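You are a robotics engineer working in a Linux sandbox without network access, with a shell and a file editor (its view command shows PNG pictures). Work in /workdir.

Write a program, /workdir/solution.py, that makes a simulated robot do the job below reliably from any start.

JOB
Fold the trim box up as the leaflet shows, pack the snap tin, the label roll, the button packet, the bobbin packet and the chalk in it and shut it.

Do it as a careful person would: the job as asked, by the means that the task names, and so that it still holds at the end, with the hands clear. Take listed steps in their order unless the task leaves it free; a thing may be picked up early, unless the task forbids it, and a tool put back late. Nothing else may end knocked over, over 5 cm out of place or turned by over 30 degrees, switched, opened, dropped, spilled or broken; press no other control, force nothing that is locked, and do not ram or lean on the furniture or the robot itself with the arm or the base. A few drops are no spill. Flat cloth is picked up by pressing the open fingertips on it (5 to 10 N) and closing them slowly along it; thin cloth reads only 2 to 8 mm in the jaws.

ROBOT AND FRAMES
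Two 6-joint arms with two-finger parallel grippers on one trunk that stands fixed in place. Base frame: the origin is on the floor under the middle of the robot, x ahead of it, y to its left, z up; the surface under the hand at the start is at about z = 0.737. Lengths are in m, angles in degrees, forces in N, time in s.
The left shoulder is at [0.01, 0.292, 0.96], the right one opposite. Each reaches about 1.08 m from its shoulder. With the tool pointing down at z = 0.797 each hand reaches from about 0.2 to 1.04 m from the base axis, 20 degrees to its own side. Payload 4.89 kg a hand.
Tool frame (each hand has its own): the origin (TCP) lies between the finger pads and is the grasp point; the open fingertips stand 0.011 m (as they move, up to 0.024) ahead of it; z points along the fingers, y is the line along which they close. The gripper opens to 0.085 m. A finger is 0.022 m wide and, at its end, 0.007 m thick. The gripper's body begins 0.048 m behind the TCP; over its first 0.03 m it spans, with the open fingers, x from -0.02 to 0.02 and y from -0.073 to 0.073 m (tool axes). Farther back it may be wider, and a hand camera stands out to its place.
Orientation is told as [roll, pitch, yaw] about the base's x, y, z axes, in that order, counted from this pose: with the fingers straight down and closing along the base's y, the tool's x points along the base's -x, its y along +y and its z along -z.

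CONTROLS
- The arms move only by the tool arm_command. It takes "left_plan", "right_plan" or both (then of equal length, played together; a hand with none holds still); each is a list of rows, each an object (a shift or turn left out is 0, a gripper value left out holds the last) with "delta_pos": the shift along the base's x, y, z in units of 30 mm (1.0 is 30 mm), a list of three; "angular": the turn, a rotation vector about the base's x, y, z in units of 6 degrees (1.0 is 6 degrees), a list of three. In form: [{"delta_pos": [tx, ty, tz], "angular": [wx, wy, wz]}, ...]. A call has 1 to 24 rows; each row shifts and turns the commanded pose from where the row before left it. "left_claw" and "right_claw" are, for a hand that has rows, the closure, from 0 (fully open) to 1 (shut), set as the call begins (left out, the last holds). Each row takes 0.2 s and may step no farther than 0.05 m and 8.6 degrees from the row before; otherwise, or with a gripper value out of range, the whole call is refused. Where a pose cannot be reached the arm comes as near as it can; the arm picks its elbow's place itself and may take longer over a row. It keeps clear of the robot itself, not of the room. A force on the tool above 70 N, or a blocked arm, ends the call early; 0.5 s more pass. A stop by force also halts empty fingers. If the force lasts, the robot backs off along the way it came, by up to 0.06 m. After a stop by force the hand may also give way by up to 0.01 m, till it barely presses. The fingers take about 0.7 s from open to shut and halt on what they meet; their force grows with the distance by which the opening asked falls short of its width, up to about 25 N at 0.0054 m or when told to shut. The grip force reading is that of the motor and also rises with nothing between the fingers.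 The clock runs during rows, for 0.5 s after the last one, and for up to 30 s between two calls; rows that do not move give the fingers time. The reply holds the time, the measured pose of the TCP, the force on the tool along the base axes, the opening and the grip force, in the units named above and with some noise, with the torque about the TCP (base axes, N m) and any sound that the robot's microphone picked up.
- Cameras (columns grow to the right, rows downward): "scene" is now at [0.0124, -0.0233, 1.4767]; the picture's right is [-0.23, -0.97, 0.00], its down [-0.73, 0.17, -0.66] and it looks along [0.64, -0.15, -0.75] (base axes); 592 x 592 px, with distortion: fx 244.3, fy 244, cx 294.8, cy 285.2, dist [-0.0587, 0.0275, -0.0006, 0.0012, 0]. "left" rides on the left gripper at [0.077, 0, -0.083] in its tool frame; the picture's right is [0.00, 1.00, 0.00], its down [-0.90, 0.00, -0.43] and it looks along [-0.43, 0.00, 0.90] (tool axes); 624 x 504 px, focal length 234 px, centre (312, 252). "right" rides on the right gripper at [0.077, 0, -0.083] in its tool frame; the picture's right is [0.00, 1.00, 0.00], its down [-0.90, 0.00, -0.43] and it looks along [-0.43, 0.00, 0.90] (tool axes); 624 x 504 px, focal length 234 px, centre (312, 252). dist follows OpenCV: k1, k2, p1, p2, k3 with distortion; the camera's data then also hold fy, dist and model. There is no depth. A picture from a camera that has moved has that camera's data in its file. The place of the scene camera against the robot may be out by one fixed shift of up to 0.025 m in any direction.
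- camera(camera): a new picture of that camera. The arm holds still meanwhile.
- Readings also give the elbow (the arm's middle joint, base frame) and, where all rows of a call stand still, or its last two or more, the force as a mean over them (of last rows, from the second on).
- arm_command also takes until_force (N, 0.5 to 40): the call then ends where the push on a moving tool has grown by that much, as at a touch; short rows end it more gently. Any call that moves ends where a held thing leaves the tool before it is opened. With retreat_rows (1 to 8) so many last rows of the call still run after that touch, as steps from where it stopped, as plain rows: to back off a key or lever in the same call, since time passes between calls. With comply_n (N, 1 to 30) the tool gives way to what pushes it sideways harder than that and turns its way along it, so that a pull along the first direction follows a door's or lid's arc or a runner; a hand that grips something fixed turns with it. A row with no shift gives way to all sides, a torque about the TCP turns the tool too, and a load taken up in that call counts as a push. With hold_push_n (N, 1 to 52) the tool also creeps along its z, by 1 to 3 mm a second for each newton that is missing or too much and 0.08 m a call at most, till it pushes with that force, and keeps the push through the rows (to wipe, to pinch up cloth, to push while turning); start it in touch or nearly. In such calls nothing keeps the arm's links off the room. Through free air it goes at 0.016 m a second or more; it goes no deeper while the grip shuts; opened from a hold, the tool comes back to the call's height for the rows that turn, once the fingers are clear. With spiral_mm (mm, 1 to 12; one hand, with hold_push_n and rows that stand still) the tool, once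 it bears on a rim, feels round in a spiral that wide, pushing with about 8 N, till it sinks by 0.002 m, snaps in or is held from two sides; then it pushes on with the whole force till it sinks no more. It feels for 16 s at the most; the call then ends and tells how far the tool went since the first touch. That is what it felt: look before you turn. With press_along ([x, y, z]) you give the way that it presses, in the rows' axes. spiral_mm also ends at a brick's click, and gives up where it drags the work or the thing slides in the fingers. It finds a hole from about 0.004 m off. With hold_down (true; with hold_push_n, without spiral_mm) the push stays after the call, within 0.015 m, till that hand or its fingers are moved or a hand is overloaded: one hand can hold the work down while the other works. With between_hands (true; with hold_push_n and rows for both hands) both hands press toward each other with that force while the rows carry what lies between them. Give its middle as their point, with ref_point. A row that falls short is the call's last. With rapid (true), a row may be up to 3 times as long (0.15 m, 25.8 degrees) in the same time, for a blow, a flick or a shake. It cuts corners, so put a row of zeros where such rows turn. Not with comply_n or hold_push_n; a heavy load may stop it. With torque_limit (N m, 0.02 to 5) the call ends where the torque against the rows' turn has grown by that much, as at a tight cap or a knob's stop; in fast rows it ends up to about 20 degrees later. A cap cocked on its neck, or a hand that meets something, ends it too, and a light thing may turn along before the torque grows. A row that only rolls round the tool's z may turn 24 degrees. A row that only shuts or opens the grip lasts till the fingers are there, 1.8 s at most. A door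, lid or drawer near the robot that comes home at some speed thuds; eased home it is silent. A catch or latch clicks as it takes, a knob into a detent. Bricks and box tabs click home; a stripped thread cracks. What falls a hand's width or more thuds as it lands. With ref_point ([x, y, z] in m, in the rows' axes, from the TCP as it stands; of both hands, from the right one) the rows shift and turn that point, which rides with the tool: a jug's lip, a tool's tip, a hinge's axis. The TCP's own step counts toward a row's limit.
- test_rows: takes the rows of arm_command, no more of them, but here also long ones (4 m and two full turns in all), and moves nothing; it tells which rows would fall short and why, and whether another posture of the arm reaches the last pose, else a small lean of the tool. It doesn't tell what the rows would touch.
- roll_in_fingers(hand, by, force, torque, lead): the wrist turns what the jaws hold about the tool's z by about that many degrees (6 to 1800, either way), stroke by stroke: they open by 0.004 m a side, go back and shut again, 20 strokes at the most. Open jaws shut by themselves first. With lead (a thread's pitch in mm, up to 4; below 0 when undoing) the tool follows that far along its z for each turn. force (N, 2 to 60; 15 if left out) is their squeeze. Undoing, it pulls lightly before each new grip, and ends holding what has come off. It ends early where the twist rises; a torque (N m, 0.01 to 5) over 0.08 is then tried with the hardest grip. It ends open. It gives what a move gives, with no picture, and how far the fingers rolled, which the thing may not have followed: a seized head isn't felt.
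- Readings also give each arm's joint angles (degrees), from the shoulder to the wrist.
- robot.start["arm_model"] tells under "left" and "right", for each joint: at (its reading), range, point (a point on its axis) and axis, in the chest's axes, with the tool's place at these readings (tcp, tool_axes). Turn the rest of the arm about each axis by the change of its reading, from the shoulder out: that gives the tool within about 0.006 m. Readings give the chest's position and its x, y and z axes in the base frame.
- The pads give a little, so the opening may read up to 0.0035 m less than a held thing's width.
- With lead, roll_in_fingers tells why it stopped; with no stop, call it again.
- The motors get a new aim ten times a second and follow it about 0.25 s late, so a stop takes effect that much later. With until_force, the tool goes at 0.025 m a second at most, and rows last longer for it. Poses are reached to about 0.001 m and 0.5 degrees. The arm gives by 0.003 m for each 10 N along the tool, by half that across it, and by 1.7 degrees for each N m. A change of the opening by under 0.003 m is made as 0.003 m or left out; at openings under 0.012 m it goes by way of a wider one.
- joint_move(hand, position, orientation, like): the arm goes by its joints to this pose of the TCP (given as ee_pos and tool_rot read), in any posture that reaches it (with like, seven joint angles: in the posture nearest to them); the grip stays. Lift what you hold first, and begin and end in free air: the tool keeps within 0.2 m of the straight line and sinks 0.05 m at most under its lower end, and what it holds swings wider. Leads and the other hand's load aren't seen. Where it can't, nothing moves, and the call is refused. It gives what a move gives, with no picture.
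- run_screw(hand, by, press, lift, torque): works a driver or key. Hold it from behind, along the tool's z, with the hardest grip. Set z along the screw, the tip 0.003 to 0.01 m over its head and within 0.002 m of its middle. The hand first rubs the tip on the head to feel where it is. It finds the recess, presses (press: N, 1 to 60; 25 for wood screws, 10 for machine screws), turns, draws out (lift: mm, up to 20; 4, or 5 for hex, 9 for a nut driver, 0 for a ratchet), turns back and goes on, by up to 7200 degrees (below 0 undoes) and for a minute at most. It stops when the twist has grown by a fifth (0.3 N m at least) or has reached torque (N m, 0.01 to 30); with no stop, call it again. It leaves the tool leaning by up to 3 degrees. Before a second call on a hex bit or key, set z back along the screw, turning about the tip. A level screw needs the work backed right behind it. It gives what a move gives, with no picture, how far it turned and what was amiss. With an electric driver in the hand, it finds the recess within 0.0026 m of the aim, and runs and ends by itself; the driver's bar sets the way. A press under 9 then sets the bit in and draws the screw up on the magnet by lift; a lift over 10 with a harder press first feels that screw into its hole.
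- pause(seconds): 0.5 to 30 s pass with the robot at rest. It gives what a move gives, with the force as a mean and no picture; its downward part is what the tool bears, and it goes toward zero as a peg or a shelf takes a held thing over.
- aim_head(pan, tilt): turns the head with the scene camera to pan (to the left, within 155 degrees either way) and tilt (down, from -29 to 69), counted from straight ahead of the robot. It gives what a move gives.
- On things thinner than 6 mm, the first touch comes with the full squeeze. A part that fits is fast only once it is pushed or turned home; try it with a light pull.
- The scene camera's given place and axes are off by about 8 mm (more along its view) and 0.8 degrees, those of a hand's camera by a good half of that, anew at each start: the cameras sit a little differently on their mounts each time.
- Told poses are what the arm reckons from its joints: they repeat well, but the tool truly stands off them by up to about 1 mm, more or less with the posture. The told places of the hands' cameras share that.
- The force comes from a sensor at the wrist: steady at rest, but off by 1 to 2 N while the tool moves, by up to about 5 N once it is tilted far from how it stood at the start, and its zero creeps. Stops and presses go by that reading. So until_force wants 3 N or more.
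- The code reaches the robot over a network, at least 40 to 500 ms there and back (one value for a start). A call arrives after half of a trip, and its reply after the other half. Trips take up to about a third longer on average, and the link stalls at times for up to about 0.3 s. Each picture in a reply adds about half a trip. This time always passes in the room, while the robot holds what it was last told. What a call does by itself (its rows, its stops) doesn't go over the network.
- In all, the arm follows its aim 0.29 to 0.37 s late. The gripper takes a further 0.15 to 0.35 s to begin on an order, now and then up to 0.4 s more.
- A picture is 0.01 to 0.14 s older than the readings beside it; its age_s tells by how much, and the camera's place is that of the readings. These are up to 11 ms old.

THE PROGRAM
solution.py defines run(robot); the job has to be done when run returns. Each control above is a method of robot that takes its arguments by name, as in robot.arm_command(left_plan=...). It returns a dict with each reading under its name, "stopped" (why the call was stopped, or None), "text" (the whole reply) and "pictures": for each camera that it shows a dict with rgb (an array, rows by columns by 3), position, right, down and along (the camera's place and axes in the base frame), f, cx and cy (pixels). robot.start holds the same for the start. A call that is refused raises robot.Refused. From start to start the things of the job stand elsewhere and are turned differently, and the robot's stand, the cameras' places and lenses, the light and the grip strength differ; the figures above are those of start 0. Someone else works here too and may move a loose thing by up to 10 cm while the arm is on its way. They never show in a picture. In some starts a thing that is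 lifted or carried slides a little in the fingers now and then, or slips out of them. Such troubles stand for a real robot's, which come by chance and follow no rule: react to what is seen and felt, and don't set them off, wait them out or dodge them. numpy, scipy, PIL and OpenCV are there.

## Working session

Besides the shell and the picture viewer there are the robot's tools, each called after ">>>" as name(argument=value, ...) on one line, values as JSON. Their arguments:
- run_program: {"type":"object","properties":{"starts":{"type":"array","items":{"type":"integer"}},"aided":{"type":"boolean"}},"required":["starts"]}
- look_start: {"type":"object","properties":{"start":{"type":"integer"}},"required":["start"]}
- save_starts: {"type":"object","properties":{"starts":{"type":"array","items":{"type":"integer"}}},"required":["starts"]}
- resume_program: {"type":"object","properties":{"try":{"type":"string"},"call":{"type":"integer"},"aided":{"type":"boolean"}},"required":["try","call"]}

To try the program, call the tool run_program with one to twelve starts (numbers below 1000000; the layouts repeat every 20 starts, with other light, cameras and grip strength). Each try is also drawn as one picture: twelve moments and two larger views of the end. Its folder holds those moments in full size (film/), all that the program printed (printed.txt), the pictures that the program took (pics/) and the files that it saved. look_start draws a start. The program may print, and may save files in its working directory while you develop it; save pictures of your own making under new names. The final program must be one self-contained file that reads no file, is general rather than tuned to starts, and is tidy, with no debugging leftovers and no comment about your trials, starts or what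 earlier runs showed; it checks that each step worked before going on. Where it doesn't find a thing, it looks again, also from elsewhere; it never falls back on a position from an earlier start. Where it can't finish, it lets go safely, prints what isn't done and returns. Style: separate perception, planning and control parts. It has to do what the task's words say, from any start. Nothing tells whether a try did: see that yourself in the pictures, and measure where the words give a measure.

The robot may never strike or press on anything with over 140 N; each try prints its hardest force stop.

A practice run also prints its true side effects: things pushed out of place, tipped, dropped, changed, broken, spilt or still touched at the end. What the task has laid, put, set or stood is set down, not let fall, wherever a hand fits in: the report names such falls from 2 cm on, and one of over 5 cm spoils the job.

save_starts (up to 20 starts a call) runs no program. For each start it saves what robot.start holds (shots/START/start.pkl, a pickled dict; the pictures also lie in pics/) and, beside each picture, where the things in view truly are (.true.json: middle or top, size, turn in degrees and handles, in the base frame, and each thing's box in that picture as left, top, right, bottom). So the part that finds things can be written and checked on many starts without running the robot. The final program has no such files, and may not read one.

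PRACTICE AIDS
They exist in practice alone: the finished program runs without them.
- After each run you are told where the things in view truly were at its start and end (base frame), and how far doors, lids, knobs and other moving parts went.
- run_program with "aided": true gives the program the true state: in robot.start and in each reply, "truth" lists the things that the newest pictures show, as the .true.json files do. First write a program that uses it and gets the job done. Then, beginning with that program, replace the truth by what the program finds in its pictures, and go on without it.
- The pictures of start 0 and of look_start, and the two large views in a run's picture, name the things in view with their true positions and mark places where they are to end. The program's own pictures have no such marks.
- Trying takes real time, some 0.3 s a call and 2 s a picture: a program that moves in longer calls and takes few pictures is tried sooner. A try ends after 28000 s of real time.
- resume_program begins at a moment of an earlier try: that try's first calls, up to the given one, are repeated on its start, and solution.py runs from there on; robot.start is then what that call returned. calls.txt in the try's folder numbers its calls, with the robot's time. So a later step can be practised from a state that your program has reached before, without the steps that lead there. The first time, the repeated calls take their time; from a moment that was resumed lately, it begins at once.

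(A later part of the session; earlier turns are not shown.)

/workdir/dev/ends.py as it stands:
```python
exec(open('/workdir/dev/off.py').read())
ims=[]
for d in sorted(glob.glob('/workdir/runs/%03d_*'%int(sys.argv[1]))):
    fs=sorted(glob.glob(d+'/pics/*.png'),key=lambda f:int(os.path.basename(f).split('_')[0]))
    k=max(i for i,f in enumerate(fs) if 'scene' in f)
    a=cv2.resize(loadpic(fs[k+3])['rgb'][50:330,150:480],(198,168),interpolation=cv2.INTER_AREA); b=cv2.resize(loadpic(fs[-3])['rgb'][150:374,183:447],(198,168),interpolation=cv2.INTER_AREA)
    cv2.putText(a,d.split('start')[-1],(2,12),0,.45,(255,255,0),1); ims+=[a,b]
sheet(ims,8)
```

View /workdir/pics/m.png

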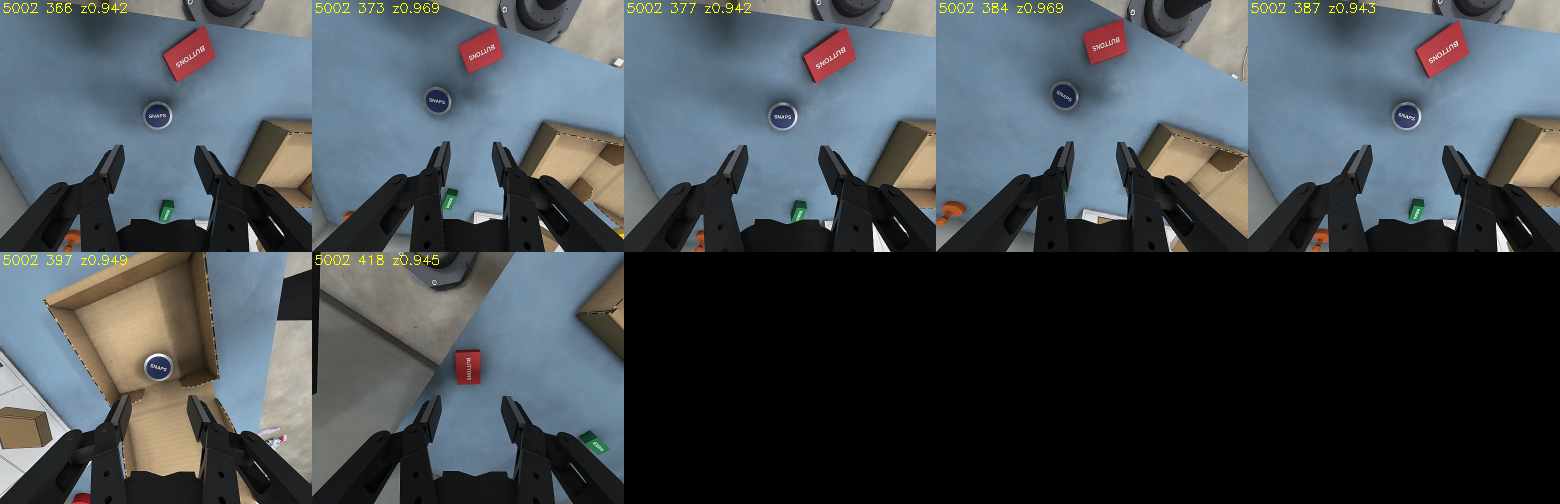

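>>> run_program(starts=[5010,5011,5012,5013,5014,5015,5016,5017,5018,5019])

```text
start 5010: the program ran to its end; ended at 904 s after 482 calls; force stops 0; side effects: none; picture: runs/076_start5010/film.png
truly, at the start (base frame, m): trim box middle [0.623, 0.198, 0.751], turned 174.0 degrees; snap tin middle [0.839, -0.234, 0.759], turned -1.0 degrees; trim box inside top [0.623, 0.196, 0.752], turned 174.0 degrees; label roll middle [0.611, 0.542, 0.759], turned 78.0 degrees; button packet middle [0.762, -0.264, 0.759], turned -56.0 degrees; bobbin packet middle [0.526, -0.207, 0.76], turned 146.0 degrees; chalk middle [0.489, 0.429, 0.758], turned -63.0 degrees; trim box lid flap middle [0.592, -0.118, 0.751], turned to 0.0 degrees (shut 90.0, open 0.0); trim box lid middle [0.602, -0.018, 0.751], turned to 0.0 degrees (shut 90.0, open 0.0); trim box right front ear middle [0.519, 0.321, 0.751], turned to -0.0 degrees (shut 90.0, open 0.0); trim box right lid wing middle [0.496, -0.01, 0.751], turned to 0.0 degrees (shut 90.0, open 0.0); trim box left lid wing middle [0.706, -0.031, 0.751], turned to 0.0 degrees (shut 90.0, open 0.0); trim box right side middle [0.508, 0.209, 0.751], turned to 0.0 degrees (shut 90.0, open 0.0); trim box wall top middle [0.637, 0.335, 0.751], turned to -0.0 degrees (shut 90.0, open 0.0); trim box front wall middle [0.634, 0.308, 0.751], turned to -0.0 degrees (shut 90.0, open 0.0); trim box inner wall middle [0.639, 0.362, 0.751], turned to 0.0 degrees (shut 90.0, open 0.0)
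truly, at the end (base frame, m): trim box lid middle [0.631, 0.071, 0.798], turned to 93.1 degrees (shut 90.0, open 0.0); trim box right lid wing middle [0.545, 0.068, 0.78], turned to 93.2 degrees (shut 90.0, open 0.0); trim box right side middle [0.539, 0.072, 0.775], turned to 89.3 degrees (shut 90.0, open 0.0); trim box back wall middle [0.636, -0.009, 0.775], turned to 87.4 degrees (shut 90.0, open 0.0); trim box wall top middle [0.624, 0.162, 0.799], turned to 91.3 degrees (shut 90.0, open 0.0); trim box lid flap middle [0.625, 0.153, 0.778], turned to 86.5 degrees (shut 90.0, open 0.0); trim box inner wall middle [0.625, 0.158, 0.775], turned to 87.9 degrees (shut 90.0, open 0.0); trim box front wall middle [0.624, 0.165, 0.775], turned to 89.4 degrees (shut 90.0, open 0.0); trim box left side middle [0.722, 0.085, 0.775], turned to 89.3 degrees (shut 90.0, open 0.0); leaflet middle [0.983, 0.1, 0.882], turned -77.0 degrees
truly, parts that move: trim box lid flap turns from 90 (shut) to 0 (open) degrees: 0 at the start, 0 to 115.2 on the way, 86.5 at the end; trim box lid turns from 90 (shut) to 0 (open) degrees: 0 at the start, -0.1 to 93.1 on the way, 93.1 at the end; trim box right front ear turns from 90 (shut) to 0 (open) degrees: -0 at the start, -48 to 149.8 on the way, 89.6 at the end; trim box right lid wing turns from 90 (shut) to 0 (open) degrees: 0 at the start, 0 to 156.5 on the way, 93.2 at the end; trim box left lid wing turns from 90 (shut) to 0 (open) degrees: 0 at the start, 0 to 156.5 on the way, 93.3 at the end; trim box right side turns from 90 (shut) to 0 (open) degrees: 0 at the start, 0 to 151.6 on the way, 89.3 at the end; trim box wall top turns from 90 (shut) to 0 (open) degrees: -0 at the start, -0.1 to 98.9 on the way, 91.3 at the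 end; trim box front wall turns from 90 (shut) to 0 (open) degrees: -0 at the start, -0 to 90.6 on the way, 89.4 at the end
The box is folded, packed and shut.

start 5011: the program ran to its end; ended at 812 s after 438 calls; force stops 0; side effects: none; picture: runs/076_start5011/film.png
truly, at the start (base frame, m): trim box middle [0.683, 0.035, 0.749], turned 22.0 degrees; snap tin middle [0.593, -0.337, 0.757], turned -8.0 degrees; trim box inside top [0.682, 0.036, 0.751], turned 22.0 degrees; label roll middle [0.874, 0.347, 0.758], turned 80.0 degrees; button packet middle [0.619, -0.246, 0.758], turned 90.0 degrees; bobbin packet middle [0.748, -0.279, 0.758], turned -180.0 degrees; chalk middle [0.655, 0.402, 0.756], turned 120.0 degrees; trim box lid middle [0.6, 0.235, 0.749], turned to 0.0 degrees (shut 90.0, open 0.0); trim box lid flap middle [0.562, 0.328, 0.749], turned to 0.0 degrees (shut 90.0, open 0.0); trim box right lid wing middle [0.697, 0.278, 0.749], turned to 0.0 degrees (shut 90.0, open 0.0); trim box left lid wing middle [0.501, 0.198, 0.749], turned to 0.0 degrees (shut 90.0, open 0.0); trim box back wall middle [0.64, 0.137, 0.749], turned to -0.0 degrees (shut 90.0, open 0.0); trim box right back ear middle [0.747, 0.181, 0.749], turned to 0.0 degrees (shut 90.0, open 0.0); trim box left back ear middle [0.534, 0.093, 0.749], turned to 0.0 degrees (shut 90.0, open 0.0); trim box left front ear middle [0.618, -0.113, 0.749], turned to -0.0 degrees (shut 90.0, open 0.0); trim box inner wall middle [0.745, -0.118, 0.749], turned to 0.0 degrees (shut 90.0, open 0.0)
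truly, at the end (base frame, m): trim box lid middle [0.631, 0.077, 0.796], turned to 93.2 degrees (shut 90.0, open 0.0); trim box left lid wing middle [0.546, 0.072, 0.778], turned to 94.2 degrees (shut 90.0, open 0.0); trim box left side middle [0.54, 0.068, 0.773], turned to 89.3 degrees (shut 90.0, open 0.0); trim box back wall middle [0.629, 0.158, 0.773], turned to 87.5 degrees (shut 90.0, open 0.0); trim box wall top middle [0.634, -0.013, 0.797], turned to 91.4 degrees (shut 90.0, open 0.0); trim box lid flap middle [0.633, -0.005, 0.775], turned to 86.4 degrees (shut 90.0, open 0.0); trim box inner wall middle [0.633, -0.009, 0.774], turned to 87.7 degrees (shut 90.0, open 0.0); trim box front wall middle [0.634, -0.016, 0.773], turned to 89.4 degrees (shut 90.0, open 0.0); trim box right side middle [0.723, 0.073, 0.773], turned to 89.3 degrees (shut 90.0, open 0.0); leaflet middle [0.966, 0.056, 0.88], turned -88.0 degrees
truly, parts that move: trim box lid turns from 90 (shut) to 0 (open) degrees: 0 at the start, -0.4 to 93.2 on the way, 93.2 at the end; trim box lid flap turns from 90 (shut) to 0 (open) degrees: 0 at the start, 0 to 116.8 on the way, 86.4 at the end; trim box right lid wing turns from 90 (shut) to 0 (open) degrees: 0 at the start, 0 to 158.3 on the way, 94.5 at the end; trim box left lid wing turns from 90 (shut) to 0 (open) degrees: 0 at the start, 0 to 157.9 on the way, 94.2 at the end; trim box back wall turns from 90 (shut) to 0 (open) degrees: -0 at the start, -0.1 to 90.6 on the way, 87.5 at the end; trim box right back ear turns from 90 (shut) to 0 (open) degrees: 0 at the start, -49.3 to 156.3 on the way, 89.4 at the end; trim box left back ear turns from 90 (shut) to 0 (open) degrees: 0 at the start, -47.8 to 157 on the way, 89.4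 at the end; trim box left front ear turns from 90 (shut) to 0 (open) degrees: -0 at the start, -47.9 to 149.4 on the way, 89.6 at the end
The box is folded, packed and shut.

start 5012: the program ran to its end; ended at 801 s after 461 calls; force stops 0; side effects: none; picture: runs/076_start5012/film.png
truly, at the start (base frame, m): trim box middle [0.657, -0.057, 0.746], turned -28.0 degrees; snap tin middle [0.537, -0.397, 0.754], turned -145.0 degrees; trim box inside top [0.658, -0.055, 0.747], turned -28.0 degrees; label roll middle [0.472, 0.045, 0.754], turned 157.0 degrees; button packet middle [0.666, -0.46, 0.754], turned -142.0 degrees; bobbin packet middle [0.819, -0.268, 0.755], turned -144.0 degrees; chalk middle [0.925, 0.231, 0.753], turned -104.0 degrees; trim box left lid wing middle [0.666, 0.187, 0.746], turned to 0.0 degrees (shut 90.0, open 0.0); trim box left back ear middle [0.606, 0.095, 0.746], turned to 0.0 degrees (shut 90.0, open 0.0); trim box lid middle [0.758, 0.135, 0.746], turned to 0.0 degrees (shut 90.0, open 0.0); trim box back wall middle [0.709, 0.041, 0.746], turned to -0.0 degrees (shut 90.0, open 0.0); trim box lid flap middle [0.805, 0.224, 0.746], turned to 0.0 degrees (shut 90.0, open 0.0); trim box left side middle [0.555, -0.003, 0.746], turned to 0.0 degrees (shut 90.0, open 0.0); trim box right lid wing middle [0.853, 0.088, 0.746], turned to 0.0 degrees (shut 90.0, open 0.0); trim box right back ear middle [0.81, -0.013, 0.746], turned to 0.0 degrees (shut 90.0, open 0.0); trim box right front ear middle [0.707, -0.21, 0.746], turned to -0.0 degrees (shut 90.0, open 0.0)
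truly, at the end (base frame, m): trim box lid middle [0.628, -0.018, 0.792], turned to 92.8 degrees (shut 90.0, open 0.0); trim box left lid wing middle [0.542, -0.02, 0.774], turned to 93.4 degrees (shut 90.0, open 0.0); trim box left side middle [0.536, -0.023, 0.77], turned to 89.3 degrees (shut 90.0, open 0.0); trim box back wall middle [0.629, 0.063, 0.77], turned to 88.2 degrees (shut 90.0, open 0.0); trim box wall top middle [0.627, -0.108, 0.794], turned to 91.1 degrees (shut 90.0, open 0.0); trim box lid flap middle [0.627, -0.1, 0.771], turned to 87.0 degrees (shut 90.0, open 0.0); trim box inner wall middle [0.627, -0.104, 0.77], turned to 88.0 degrees (shut 90.0, open 0.0); trim box front wall middle [0.627, -0.111, 0.77], turned to 89.4 degrees (shut 90.0, open 0.0); trim box right side middle [0.719, -0.025, 0.77], turned to 89.3 degrees (shut 90.0, open 0.0); leaflet middle [0.976, -0.146, 0.877], turned -86.0 degrees
truly, parts that move: trim box left lid wing turns from 90 (shut) to 0 (open) degrees: 0 at the start, 0 to 156.6 on the way, 93.4 at the end; trim box left back ear turns from 90 (shut) to 0 (open) degrees: 0 at the start, -50.4 to 157.7 on the way, 89.4 at the end; trim box lid turns from 90 (shut) to 0 (open) degrees: 0 at the start, 0 to 92.8 on the way, 92.8 at the end; trim box back wall turns from 90 (shut) to 0 (open) degrees: -0 at the start, -0.1 to 90.6 on the way, 88.2 at the end; trim box lid flap turns from 90 (shut) to 0 (open) degrees: 0 at the start, 0 to 115.6 on the way, 87 at the end; trim box left side turns from 90 (shut) to 0 (open) degrees: 0 at the start, 0 to 152.2 on the way, 89.3 at the end; trim box right lid wing turns from 90 (shut) to 0 (open) degrees: 0 at the start, 0 to 159.6 on the way, 95.2 at the end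; trim box right back ear turns from 90 (shut) to 0 (open) degrees: 0 at the start, -55.8 to 156.6 on the way, 89.4 at the end
The box is folded, packed and shut.

start 5013: the program ran to its end; ended at 1003 s after 464 calls; force stops 0; side effects: none; picture: runs/076_start5013/film.png
truly, at the start (base frame, m): trim box middle [0.837, 0.064, 0.736], turned 180.0 degrees; snap tin middle [0.715, -0.384, 0.744], turned 55.0 degrees; trim box inside top [0.837, 0.063, 0.738], turned 180.0 degrees; label roll middle [0.783, 0.359, 0.745], turned -140.0 degrees; button packet middle [0.844, -0.384, 0.745], turned -141.0 degrees; bobbin packet middle [0.622, -0.471, 0.745], turned 2.0 degrees; chalk middle [0.671, 0.259, 0.743], turned 54.0 degrees; trim box right front ear middle [0.722, 0.177, 0.736], turned to -0.0 degrees (shut 90.0, open 0.0); trim box right lid wing middle [0.731, -0.155, 0.736], turned to 0.0 degrees (shut 90.0, open 0.0); trim box lid flap middle [0.836, -0.253, 0.736], turned to 0.0 degrees (shut 90.0, open 0.0); trim box right side middle [0.721, 0.064, 0.736], turned to 0.0 degrees (shut 90.0, open 0.0); trim box inner wall middle [0.837, 0.229, 0.736], turned to 0.0 degrees (shut 90.0, open 0.0); trim box wall top middle [0.837, 0.202, 0.736], turned to -0.0 degrees (shut 90.0, open 0.0); trim box lid middle [0.837, -0.152, 0.736], turned to 0.0 degrees (shut 90.0, open 0.0); trim box front wall middle [0.837, 0.175, 0.736], turned to -0.0 degrees (shut 90.0, open 0.0); trim box right back ear middle [0.721, -0.046, 0.736], turned to 0.0 degrees (shut 90.0, open 0.0)
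truly, at the end (base frame, m): trim box lid middle [0.725, 0.021, 0.783], turned to 93.2 degrees (shut 90.0, open 0.0); trim box right lid wing middle [0.639, 0.017, 0.765], turned to 92.5 degrees (shut 90.0, open 0.0); trim box right back ear middle [0.667, -0.06, 0.76], turned to 89.4 degrees (shut 90.0, open 0.0); trim box right side middle [0.633, 0.021, 0.76], turned to 89.3 degrees (shut 90.0, open 0.0); trim box back wall middle [0.732, -0.059, 0.76], turned to 87.4 degrees (shut 90.0, open 0.0); trim box wall top middle [0.718, 0.111, 0.784], turned to 90.7 degrees (shut 90.0, open 0.0); trim box lid flap middle [0.718, 0.103, 0.763], turned to 86.4 degrees (shut 90.0, open 0.0); trim box inner wall middle [0.718, 0.108, 0.76], turned to 88.4 degrees (shut 90.0, open 0.0); trim box front wall middle [0.718, 0.115, 0.76], turned to 89.4 degrees (shut 90.0, open 0.0); trim box left side middle [0.816, 0.036, 0.76], turned to 89.7 degrees (shut 90.0, open 0.0); leaflet middle [1.086, -0.068, 0.867], turned -94.0 degrees
truly, parts that move: trim box right front ear turns from 90 (shut) to 0 (open) degrees: -0 at the start, -51.4 to 149.3 on the way, 89.6 at the end; trim box right lid wing turns from 90 (shut) to 0 (open) degrees: 0 at the start, 0 to 155 on the way, 92.5 at the end; trim box lid flap turns from 90 (shut) to 0 (open) degrees: 0 at the start, 0 to 114 on the way, 86.4 at the end; trim box right side turns from 90 (shut) to 0 (open) degrees: 0 at the start, 0 to 152.5 on the way, 89.3 at the end; trim box inner wall turns from 90 (shut) to 0 (open) degrees: 0 at the start, -1 to 108.7 on the way, 88.4 at the end; trim box wall top turns from 90 (shut) to 0 (open) degrees: -0 at the start, -0.1 to 98.8 on the way, 90.7 at the end; trim box lid turns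 from 90 (shut) to 0 (open) degrees: 0 at the start, 0 to 93.2 on the way, 93.2 at the end; trim box front wall turns from 90 (shut) to 0 (open) degrees: -0 at the start, -0 to 90.5 on the way, 89.4 at the end
Trying again: the fingers met something beside the button packet.
The box is folded, packed and shut.

start 5014: the program ran to its end; ended at 912 s after 439 calls; force stops 0; side effects: none; picture: runs/076_start5014/film.png
truly, at the start (base frame, m): trim box middle [0.738, -0.031, 0.745], turned -24.0 degrees; snap tin middle [0.747, -0.355, 0.753], turned -154.0 degrees; trim box inside top [0.739, -0.03, 0.746], turned -24.0 degrees; label roll middle [0.936, 0.417, 0.753], turned 92.0 degrees; button packet middle [0.638, -0.314, 0.753], turned 51.0 degrees; bobbin packet middle [0.843, -0.399, 0.754], turned 136.0 degrees; chalk middle [0.686, 0.352, 0.752], turned -169.0 degrees; trim box left lid wing middle [0.731, 0.212, 0.745], turned to 0.0 degrees (shut 90.0, open 0.0); trim box lid flap middle [0.867, 0.258, 0.745], turned to 0.0 degrees (shut 90.0, open 0.0); trim box lid middle [0.826, 0.166, 0.745], turned to 0.0 degrees (shut 90.0, open 0.0); trim box left back ear middle [0.678, 0.116, 0.745], turned to 0.0 degrees (shut 90.0, open 0.0); trim box inner wall middle [0.671, -0.182, 0.745], turned to 0.0 degrees (shut 90.0, open 0.0); trim box back wall middle [0.783, 0.07, 0.745], turned to -0.0 degrees (shut 90.0, open 0.0); trim box wall top middle [0.682, -0.158, 0.745], turned to -0.0 degrees (shut 90.0, open 0.0); trim box front wall middle [0.693, -0.133, 0.745], turned to -0.0 degrees (shut 90.0, open 0.0); trim box right lid wing middle [0.924, 0.126, 0.745], turned to 0.0 degrees (shut 90.0, open 0.0)
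truly, at the end (base frame, m): trim box lid middle [0.739, 0.006, 0.792], turned to 93.3 degrees (shut 90.0, open 0.0); trim box left lid wing middle [0.652, 0.011, 0.773], turned to 91.9 degrees (shut 90.0, open 0.0); trim box left side middle [0.647, 0.008, 0.769], turned to 90.0 degrees (shut 90.0, open 0.0); trim box back wall middle [0.746, 0.086, 0.769], turned to 87.4 degrees (shut 90.0, open 0.0); trim box wall top middle [0.73, -0.084, 0.793], turned to 90.2 degrees (shut 90.0, open 0.0); trim box lid flap middle [0.731, -0.076, 0.771], turned to 86.4 degrees (shut 90.0, open 0.0); trim box inner wall middle [0.731, -0.08, 0.769], turned to 89.0 degrees (shut 90.0, open 0.0); trim box front wall middle [0.73, -0.087, 0.769], turned to 89.4 degrees (shut 90.0, open 0.0); trim box right side middle [0.829, -0.01, 0.769], turned to 89.3 degrees (shut 90.0, open 0.0); leaflet middle [1.078, 0.021, 0.876], turned -94.0 degrees
truly, parts that move: trim box left lid wing turns from 90 (shut) to 0 (open) degrees: 0 at the start, 0 to 154.1 on the way, 91.9 at the end; trim box lid flap turns from 90 (shut) to 0 (open) degrees: 0 at the start, 0 to 115.7 on the way, 86.4 at the end; trim box lid turns from 90 (shut) to 0 (open) degrees: 0 at the start, 0 to 93.3 on the way, 93.3 at the end; trim box left back ear turns from 90 (shut) to 0 (open) degrees: 0 at the start, -56 to 157.4 on the way, 89.4 at the end; trim box inner wall turns from 90 (shut) to 0 (open) degrees: 0 at the start, -1 to 109.1 on the way, 89 at the end; trim box back wall turns from 90 (shut) to 0 (open) degrees: -0 at the start, -0.1 to 90.6 on the way, 87.4 at the end; trim box wall top turns from 90 (shut) to 0 (open) degrees: -0 at the start, -0.1 to 98.7 on the way, 90.2 at the end; trim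 box front wall turns from 90 (shut) to 0 (open) degrees: -0 at the start, -0 to 90.6 on the way, 89.4 at the end
The box is folded, packed and shut.

start 5015: the program ran to its end; ended at 1032 s after 486 calls; force stops 0; side effects: none; picture: runs/076_start5015/film.png
truly, at the start (base frame, m): trim box middle [0.746, 0.106, 0.75], turned 172.0 degrees; snap tin middle [1.056, -0.324, 0.758], turned -14.0 degrees; trim box inside top [0.746, 0.104, 0.751], turned 172.0 degrees; label roll middle [0.702, 0.375, 0.758], turned 109.0 degrees; button packet middle [0.89, -0.279, 0.758], turned 1.0 degrees; bobbin packet middle [0.971, -0.13, 0.759], turned -168.0 degrees; chalk middle [0.967, 0.018, 0.757], turned -156.0 degrees; trim box inner wall middle [0.769, 0.27, 0.75], turned to 0.0 degrees (shut 90.0, open 0.0); trim box wall top middle [0.765, 0.243, 0.75], turned to -0.0 degrees (shut 90.0, open 0.0); trim box right front ear middle [0.647, 0.234, 0.75], turned to -0.0 degrees (shut 90.0, open 0.0); trim box front wall middle [0.761, 0.216, 0.75], turned to -0.0 degrees (shut 90.0, open 0.0); trim box left front ear middle [0.876, 0.201, 0.75], turned to -0.0 degrees (shut 90.0, open 0.0); trim box right side middle [0.631, 0.122, 0.75], turned to 0.0 degrees (shut 90.0, open 0.0); trim box lid flap middle [0.701, -0.208, 0.75], turned to 0.0 degrees (shut 90.0, open 0.0); trim box right lid wing middle [0.61, -0.096, 0.75], turned to 0.0 degrees (shut 90.0, open 0.0); trim box left side middle [0.86, 0.09, 0.75], turned to 0.0 degrees (shut 90.0, open 0.0)
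truly, at the end (base frame, m): trim box lid middle [0.75, -0.004, 0.797], turned to 92.9 degrees (shut 90.0, open 0.0); trim box right lid wing middle [0.665, 0.004, 0.778], turned to 93.7 degrees (shut 90.0, open 0.0); trim box right side middle [0.659, 0.008, 0.774], turned to 89.7 degrees (shut 90.0, open 0.0); trim box back wall middle [0.746, -0.084, 0.774], turned to 88.1 degrees (shut 90.0, open 0.0); trim box wall top middle [0.756, 0.086, 0.798], turned to 91.2 degrees (shut 90.0, open 0.0); trim box lid flap middle [0.755, 0.078, 0.776], turned to 86.9 degrees (shut 90.0, open 0.0); trim box inner wall middle [0.755, 0.083, 0.774], turned to 87.9 degrees (shut 90.0, open 0.0); trim box front wall middle [0.756, 0.09, 0.774], turned to 89.4 degrees (shut 90.0, open 0.0); trim box left side middle [0.842, -0.002, 0.774], turned to 89.3 degrees (shut 90.0, open 0.0)
truly, parts that move: trim box inner wall turns from 90 (shut) to 0 (open) degrees: 0 at the start, -1.1 to 108.4 on the way, 87.9 at the end; trim box wall top turns from 90 (shut) to 0 (open) degrees: -0 at the start, -0.1 to 99.1 on the way, 91.2 at the end; trim box right front ear turns from 90 (shut) to 0 (open) degrees: -0 at the start, -51.6 to 150.1 on the way, 89.6 at the end; trim box front wall turns from 90 (shut) to 0 (open) degrees: -0 at the start, -0 to 90.8 on the way, 89.4 at the end; trim box left front ear turns from 90 (shut) to 0 (open) degrees: -0 at the start, -48.8 to 148.5 on the way, 89.6 at the end; trim box right side turns from 90 (shut) to 0 (open) degrees: 0 at the start, 0 to 152.5 on the way, 89.7 at the end; trim box lid flap turns from 90 (shut) to 0 (open) degrees: 0 at the start, 0 to 117.1 on the way, 86.9 at the end; trim box right lid wing turns from 90 (shut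) to 0 (open) degrees: 0 at the start, 0 to 157.1 on the way, 93.7 at the end
Trying again: stopped in row 16 (right hand): the held thing left the tool; the commanded pose is now the measured one.
The box is folded, packed and shut.

start 5016: the program ran to its end; ended at 886 s after 437 calls; force stops 0; side effects: none; picture: runs/076_start5016/film.png
truly, at the start (base frame, m): trim box middle [0.692, 0.083, 0.736], turned -12.0 degrees; snap tin middle [0.67, -0.201, 0.744], turned -153.0 degrees; trim box inside top [0.692, 0.084, 0.737], turned -12.0 degrees; label roll middle [0.506, 0.303, 0.744], turned -43.0 degrees; button packet middle [0.65, -0.318, 0.744], turned 29.0 degrees; bobbin packet middle [0.907, -0.12, 0.745], turned -175.0 degrees; chalk middle [0.74, 0.498, 0.743], turned 128.0 degrees; trim box inner wall middle [0.657, -0.079, 0.736], turned to 0.0 degrees (shut 90.0, open 0.0); trim box left front ear middle [0.555, -0.003, 0.736], turned to -0.0 degrees (shut 90.0, open 0.0); trim box wall top middle [0.663, -0.052, 0.736], turned to -0.0 degrees (shut 90.0, open 0.0); trim box front wall middle [0.669, -0.026, 0.736], turned to -0.0 degrees (shut 90.0, open 0.0); trim box left back ear middle [0.602, 0.215, 0.736], turned to 0.0 degrees (shut 90.0, open 0.0); trim box left lid wing middle [0.635, 0.319, 0.736], turned to 0.0 degrees (shut 90.0, open 0.0); trim box left side middle [0.579, 0.107, 0.736], turned to 0.0 degrees (shut 90.0, open 0.0); trim box back wall middle [0.715, 0.191, 0.736], turned to -0.0 degrees (shut 90.0, open 0.0); trim box lid middle [0.737, 0.294, 0.736], turned to 0.0 degrees (shut 90.0, open 0.0)
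truly, at the end (base frame, m): trim box lid middle [0.677, 0.083, 0.783], turned to 93.2 degrees (shut 90.0, open 0.0); trim box left lid wing middle [0.591, 0.077, 0.764], turned to 93.8 degrees (shut 90.0, open 0.0); trim box left back ear middle [0.609, 0.157, 0.76], turned to 89.4 degrees (shut 90.0, open 0.0); trim box left side middle [0.585, 0.073, 0.76], turned to 89.3 degrees (shut 90.0, open 0.0); trim box back wall middle [0.673, 0.164, 0.76], turned to 87.7 degrees (shut 90.0, open 0.0); trim box wall top middle [0.68, -0.007, 0.784], turned to 90.9 degrees (shut 90.0, open 0.0); trim box lid flap middle [0.68, 0.001, 0.762], turned to 86.5 degrees (shut 90.0, open 0.0); trim box inner wall middle [0.68, -0.003, 0.76], turned to 88.3 degrees (shut 90.0, open 0.0); trim box front wall middle [0.68, -0.01, 0.76], turned to 89.4 degrees (shut 90.0, open 0.0); trim box right side middle [0.768, 0.08, 0.76], turned to 90.2 degrees (shut 90.0, open 0.0); leaflet middle [1.015, 0.152, 0.867], turned -80.0 degrees
truly, parts that move: trim box inner wall turns from 90 (shut) to 0 (open) degrees: 0 at the start, -1.2 to 108.7 on the way, 88.3 at the end; trim box left front ear turns from 90 (shut) to 0 (open) degrees: -0 at the start, -58.9 to 148.9 on the way, 89.6 at the end; trim box wall top turns from 90 (shut) to 0 (open) degrees: -0 at the start, -0.1 to 98.8 on the way, 90.9 at the end; trim box front wall turns from 90 (shut) to 0 (open) degrees: -0 at the start, -0 to 90.5 on the way, 89.4 at the end; trim box left back ear turns from 90 (shut) to 0 (open) degrees: 0 at the start, -58.9 to 156.7 on the way, 89.4 at the end; trim box left lid wing turns from 90 (shut) to 0 (open) degrees: 0 at the start, 0 to 157.1 on the way, 93.8 at the end; trim box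 left side turns from 90 (shut) to 0 (open) degrees: 0 at the start, 0 to 154.7 on the way, 89.3 at the end; trim box back wall turns from 90 (shut) to 0 (open) degrees: -0 at the start, -0.1 to 90.6 on the way, 87.7 at the end
The box is folded, packed and shut.

start 5017: the program ran to its end; ended at 888 s after 477 calls; force stops 0; side effects: none; picture: runs/076_start5017/film.png
truly, at the start (base frame, m): trim box middle [0.684, -0.089, 0.74], turned 7.0 degrees; snap tin middle [0.701, -0.351, 0.748], turned -147.0 degrees; trim box inside top [0.683, -0.088, 0.741], turned 7.0 degrees; label roll middle [0.585, 0.411, 0.748], turned 98.0 degrees; button packet middle [0.869, -0.429, 0.748], turned -47.0 degrees; bobbin packet middle [0.874, 0.029, 0.749], turned -93.0 degrees; chalk middle [0.707, 0.317, 0.747], turned 35.0 degrees; trim box left front ear middle [0.582, -0.214, 0.74], turned to -0.0 degrees (shut 90.0, open 0.0); trim box inner wall middle [0.703, -0.253, 0.74], turned to 0.0 degrees (shut 90.0, open 0.0); trim box wall top middle [0.7, -0.227, 0.74], turned to -0.0 degrees (shut 90.0, open 0.0); trim box lid flap middle [0.647, 0.226, 0.74], turned to 0.0 degrees (shut 90.0, open 0.0); trim box front wall middle [0.696, -0.199, 0.74], turned to -0.0 degrees (shut 90.0, open 0.0); trim box left side middle [0.569, -0.103, 0.74], turned to 0.0 degrees (shut 90.0, open 0.0); trim box lid middle [0.659, 0.126, 0.74], turned to 0.0 degrees (shut 90.0, open 0.0); trim box left lid wing middle [0.553, 0.116, 0.74], turned to 0.0 degrees (shut 90.0, open 0.0); trim box right front ear middle [0.811, -0.188, 0.74], turned to -0.0 degrees (shut 90.0, open 0.0)
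truly, at the end (base frame, m): trim box lid middle [0.656, -0.094, 0.787], turned to 93.2 degrees (shut 90.0, open 0.0); trim box left lid wing middle [0.57, -0.091, 0.768], turned to 92.2 degrees (shut 90.0, open 0.0); trim box left side middle [0.564, -0.094, 0.764], turned to 89.3 degrees (shut 90.0, open 0.0); trim box back wall middle [0.662, -0.013, 0.764], turned to 87.5 degrees (shut 90.0, open 0.0); trim box wall top middle [0.65, -0.184, 0.788], turned to 91.3 degrees (shut 90.0, open 0.0); trim box lid flap middle [0.651, -0.176, 0.766], turned to 86.5 degrees (shut 90.0, open 0.0); trim box inner wall middle [0.651, -0.18, 0.764], turned to 87.9 degrees (shut 90.0, open 0.0); trim box front wall middle [0.65, -0.187, 0.764], turned to 89.4 degrees (shut 90.0, open 0.0); trim box right side middle [0.748, -0.107, 0.764], turned to 89.3 degrees (shut 90.0, open 0.0); leaflet middle [1.019, -0.121, 0.871], turned -92.0 degrees
truly, parts that move: trim box left front ear turns from 90 (shut) to 0 (open) degrees: -0 at the start, -55.1 to 148.5 on the way, 89.6 at the end; trim box inner wall turns from 90 (shut) to 0 (open) degrees: 0 at the start, -1.1 to 108.6 on the way, 87.9 at the end; trim box wall top turns from 90 (shut) to 0 (open) degrees: -0 at the start, -0.1 to 98.8 on the way, 91.3 at the end; trim box lid flap turns from 90 (shut) to 0 (open) degrees: 0 at the start, 0 to 115.3 on the way, 86.5 at the end; trim box front wall turns from 90 (shut) to 0 (open) degrees: -0 at the start, -0 to 90.6 on the way, 89.4 at the end; trim box left side turns from 90 (shut) to 0 (open) degrees: 0 at the start, 0 to 153.5 on the way, 89.3 at the end; trim box lid turns from 90 (shut) to 0 (open) degrees: 0 at the start, -0.1 to 93.2 on the way, 93.2 at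 the end; trim box left lid wing turns from 90 (shut) to 0 (open) degrees: 0 at the start, 0 to 154.6 on the way, 92.2 at the end
Trying again: the bobbin packet is not in the fingers.
Trying again: an arm fell short of its aim.
Trying again: an arm fell short of its aim.
Trying again: an arm fell short of its aim.
Trying again: an arm fell short of its aim.
Trying again: stopped in row 11 (left hand): the held thing left the tool; the commanded pose is now the measured one.
The box is folded, packed and shut.

start 5018: the program ran to its end; ended at 801 s after 452 calls; force stops 0; side effects: none; picture: runs/076_start5018/film.png
truly, at the start (base frame, m): trim box middle [0.705, -0.021, 0.736], turned 1.0 degrees; snap tin middle [0.634, -0.317, 0.744], turned 33.0 degrees; trim box inside top [0.705, -0.02, 0.738], turned 1.0 degrees; label roll middle [0.775, 0.403, 0.745], turned 134.0 degrees; button packet middle [0.916, -0.463, 0.745], turned -42.0 degrees; bobbin packet middle [0.688, -0.47, 0.745], turned 46.0 degrees; chalk middle [0.974, 0.286, 0.743], turned -142.0 degrees; trim box lid flap middle [0.697, 0.296, 0.736], turned to 0.0 degrees (shut 90.0, open 0.0); trim box lid middle [0.7, 0.195, 0.736], turned to 0.0 degrees (shut 90.0, open 0.0); trim box left lid wing middle [0.594, 0.195, 0.736], turned to 0.0 degrees (shut 90.0, open 0.0); trim box right lid wing middle [0.805, 0.201, 0.736], turned to 0.0 degrees (shut 90.0, open 0.0); trim box back wall middle [0.703, 0.089, 0.736], turned to -0.0 degrees (shut 90.0, open 0.0); trim box left back ear middle [0.587, 0.086, 0.736], turned to 0.0 degrees (shut 90.0, open 0.0); trim box right back ear middle [0.818, 0.092, 0.736], turned to 0.0 degrees (shut 90.0, open 0.0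); trim box left front ear middle [0.593, -0.137, 0.736], turned to -0.0 degrees (shut 90.0, open 0.0); trim box inner wall middle [0.709, -0.186, 0.736], turned to 0.0 degrees (shut 90.0, open 0.0)
truly, at the end (base frame, m): trim box lid middle [0.711, -0.019, 0.783], turned to 93.5 degrees (shut 90.0, open 0.0); trim box left lid wing middle [0.625, -0.022, 0.764], turned to 93.3 degrees (shut 90.0, open 0.0); trim box left back ear middle [0.646, 0.057, 0.76], turned to 89.4 degrees (shut 90.0, open 0.0); trim box left side middle [0.619, -0.026, 0.76], turned to 89.4 degrees (shut 90.0, open 0.0); trim box back wall middle [0.711, 0.061, 0.76], turned to 87.5 degrees (shut 90.0, open 0.0); trim box wall top middle [0.711, -0.11, 0.784], turned to 91.6 degrees (shut 90.0, open 0.0); trim box lid flap middle [0.711, -0.102, 0.762], turned to 86.2 degrees (shut 90.0, open 0.0); trim box inner wall middle [0.711, -0.106, 0.76], turned to 87.6 degrees (shut 90.0, open 0.0); trim box front wall middle [0.711, -0.113, 0.76], turned to 89.4 degrees (shut 90.0, open 0.0); trim box right side middle [0.803, -0.026, 0.76], turned to 89.4 degrees (shut 90.0, open 0.0); leaflet middle [1.062, -0.001, 0.867], turned -94.0 degrees
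truly, parts that move: trim box lid flap turns from 90 (shut) to 0 (open) degrees: 0 at the start, 0 to 115.2 on the way, 86.2 at the end; trim box lid turns from 90 (shut) to 0 (open) degrees: 0 at the start, 0 to 93.5 on the way, 93.5 at the end; trim box left lid wing turns from 90 (shut) to 0 (open) degrees: 0 at the start, 0 to 156.4 on the way, 93.3 at the end; trim box right lid wing turns from 90 (shut) to 0 (open) degrees: 0 at the start, 0 to 157.4 on the way, 93.9 at the end; trim box back wall turns from 90 (shut) to 0 (open) degrees: -0 at the start, -0.1 to 90.5 on the way, 87.5 at the end; trim box left back ear turns from 90 (shut) to 0 (open) degrees: 0 at the start, -47.9 to 154.8 on the way, 89.4 at the end; trim box right back ear turns from 90 (shut) to 0 (open) degrees: 0 at the start, -38.7 to 157.7 on the way, 89.4 at the end; trim box left front ear turns from 90 (shut) to 0 (open) degrees: -0 at the start, -48 to 148.6 on the way, 89.6 at the end
Trying again: the chalk is not in the fingers.
The box is folded, packed and shut.

start 5019: the program ran to its end; ended at 851 s after 448 calls; force stops 0; side effects: none; picture: runs/076_start5019/film.png
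truly, at the start (base frame, m): trim box middle [0.625, -0.13, 0.748], turned -2.0 degrees; snap tin middle [0.608, -0.37, 0.756], turned 141.0 degrees; trim box inside top [0.625, -0.128, 0.75], turned -2.0 degrees; label roll middle [0.634, 0.273, 0.757], turned 128.0 degrees; button packet middle [0.475, -0.364, 0.757], turned -119.0 degrees; bobbin packet middle [0.776, -0.394, 0.757], turned 1.0 degrees; chalk middle [0.928, 0.216, 0.755], turned -156.0 degrees; trim box left lid wing middle [0.527, 0.093, 0.748], turned to 0.0 degrees (shut 90.0, open 0.0); trim box lid flap middle [0.635, 0.187, 0.748], turned to 0.0 degrees (shut 90.0, open 0.0); trim box lid middle [0.632, 0.086, 0.748], turned to 0.0 degrees (shut 90.0, open 0.0); trim box left back ear middle [0.513, -0.016, 0.748], turned to 0.0 degrees (shut 90.0, open 0.0); trim box back wall middle [0.629, -0.019, 0.748], turned to -0.0 degrees (shut 90.0, open 0.0); trim box right lid wing middle [0.738, 0.086, 0.748], turned to 0.0 degrees (shut 90.0, open 0.0); trim box inner wall middle [0.62, -0.295, 0.748], turned to 0.0 degrees (shut 90.0, open 0.0); trim box wall top middle [0.621, -0.268, 0.748], turned to -0.0 degrees (shut 90.0, open 0.0); trim box right front ear middle [0.737, -0.246, 0.748], turned to -0.0 degrees (shut 90.0, open 0.0)
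truly, at the end (base frame, m): trim box lid middle [0.606, -0.019, 0.794], turned to 93.6 degrees (shut 90.0, open 0.0); trim box left lid wing middle [0.52, -0.014, 0.776], turned to 91.0 degrees (shut 90.0, open 0.0); trim box left side middle [0.514, -0.018, 0.772], turned to 89.4 degrees (shut 90.0, open 0.0); trim box back wall middle [0.613, 0.061, 0.772], turned to 87.5 degrees (shut 90.0, open 0.0); trim box wall top middle [0.598, -0.109, 0.796], turned to 92.0 degrees (shut 90.0, open 0.0); trim box lid flap middle [0.599, -0.101, 0.773], turned to 86.0 degrees (shut 90.0, open 0.0); trim box inner wall middle [0.599, -0.105, 0.772], turned to 87.2 degrees (shut 90.0, open 0.0); trim box front wall middle [0.598, -0.112, 0.772], turned to 89.4 degrees (shut 90.0, open 0.0); trim box right side middle [0.697, -0.034, 0.772], turned to 89.4 degrees (shut 90.0, open 0.0); leaflet middle [0.907, -0.157, 0.879], turned -96.0 degrees
truly, parts that move: trim box left lid wing turns from 90 (shut) to 0 (open) degrees: 0 at the start, 0 to 152.8 on the way, 91 at the end; trim box lid flap turns from 90 (shut) to 0 (open) degrees: 0 at the start, 0 to 115.9 on the way, 86 at the end; trim box lid turns from 90 (shut) to 0 (open) degrees: 0 at the start, -0.1 to 93.6 on the way, 93.6 at the end; trim box left back ear turns from 90 (shut) to 0 (open) degrees: 0 at the start, -50.8 to 156.4 on the way, 89.4 at the end; trim box back wall turns from 90 (shut) to 0 (open) degrees: -0 at the start, -0.1 to 90.6 on the way, 87.5 at the end; trim box right lid wing turns from 90 (shut) to 0 (open) degrees: 0 at the start, 0 to 155.2 on the way, 92.6 at the end; trim box inner wall turns from 90 (shut) to 0 (open) degrees: 0 at the start, -1.2 to 108.8 on the way, 87.2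 at the end; trim box wall top turns from 90 (shut) to 0 (open) degrees: -0 at the start, -0.1 to 98.6 on the way, 92 at the end
The box is folded, packed and shut.
```

```bash
cd /workdir && python3 dev/ends.py 76 && cp pics/m.png pics/ends76.png && ls runs/076_start5017/pics | grep png | tr '\n' ' '
```

```text
000_left.png 000_right.png 000_scene.png 004_scene.png 008_right.png 009_left.png 013_right.png 014_left.png 018_right.png 019_left.png 024_right.png 025_left.png 037_scene.png 041_right.png 052_right.png 056_right.png 057_left.png 067_right.png 068_left.png 073_right.png 100_right.png 101_left.png 106_right.png 130_right.png 131_left.png 136_right.png 139_right.png 152_right.png 153_left.png 157_right.png 162_right.png 211_right.png 221_right.png 222_left.png 227_left.png 240_right.png 241_left.png 244_left.png 251_left.png 277_right.png 278_left.png 283_left.png 309_right.png 310_left.png 316_left.png 338_right.png 339_left.png 343_left.png 357_right.png 358_left.png 370_right.png 371_left.png 377_right.png 386_right.png 392_left.png 402_left.png 408_right.png 417_right.png 422_left.png 430_left.png 433_right.png 436_right.png 439_right.png 442_right.png 447_right.png 450_right.png 460_right.png 465_left.png 473_left.png 476_left.png 486_left.png 489_scene.png 492_right.png 493_left.png 496_right.png 508_right.png 524_right.png 525_left.png 528_right.png 
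```

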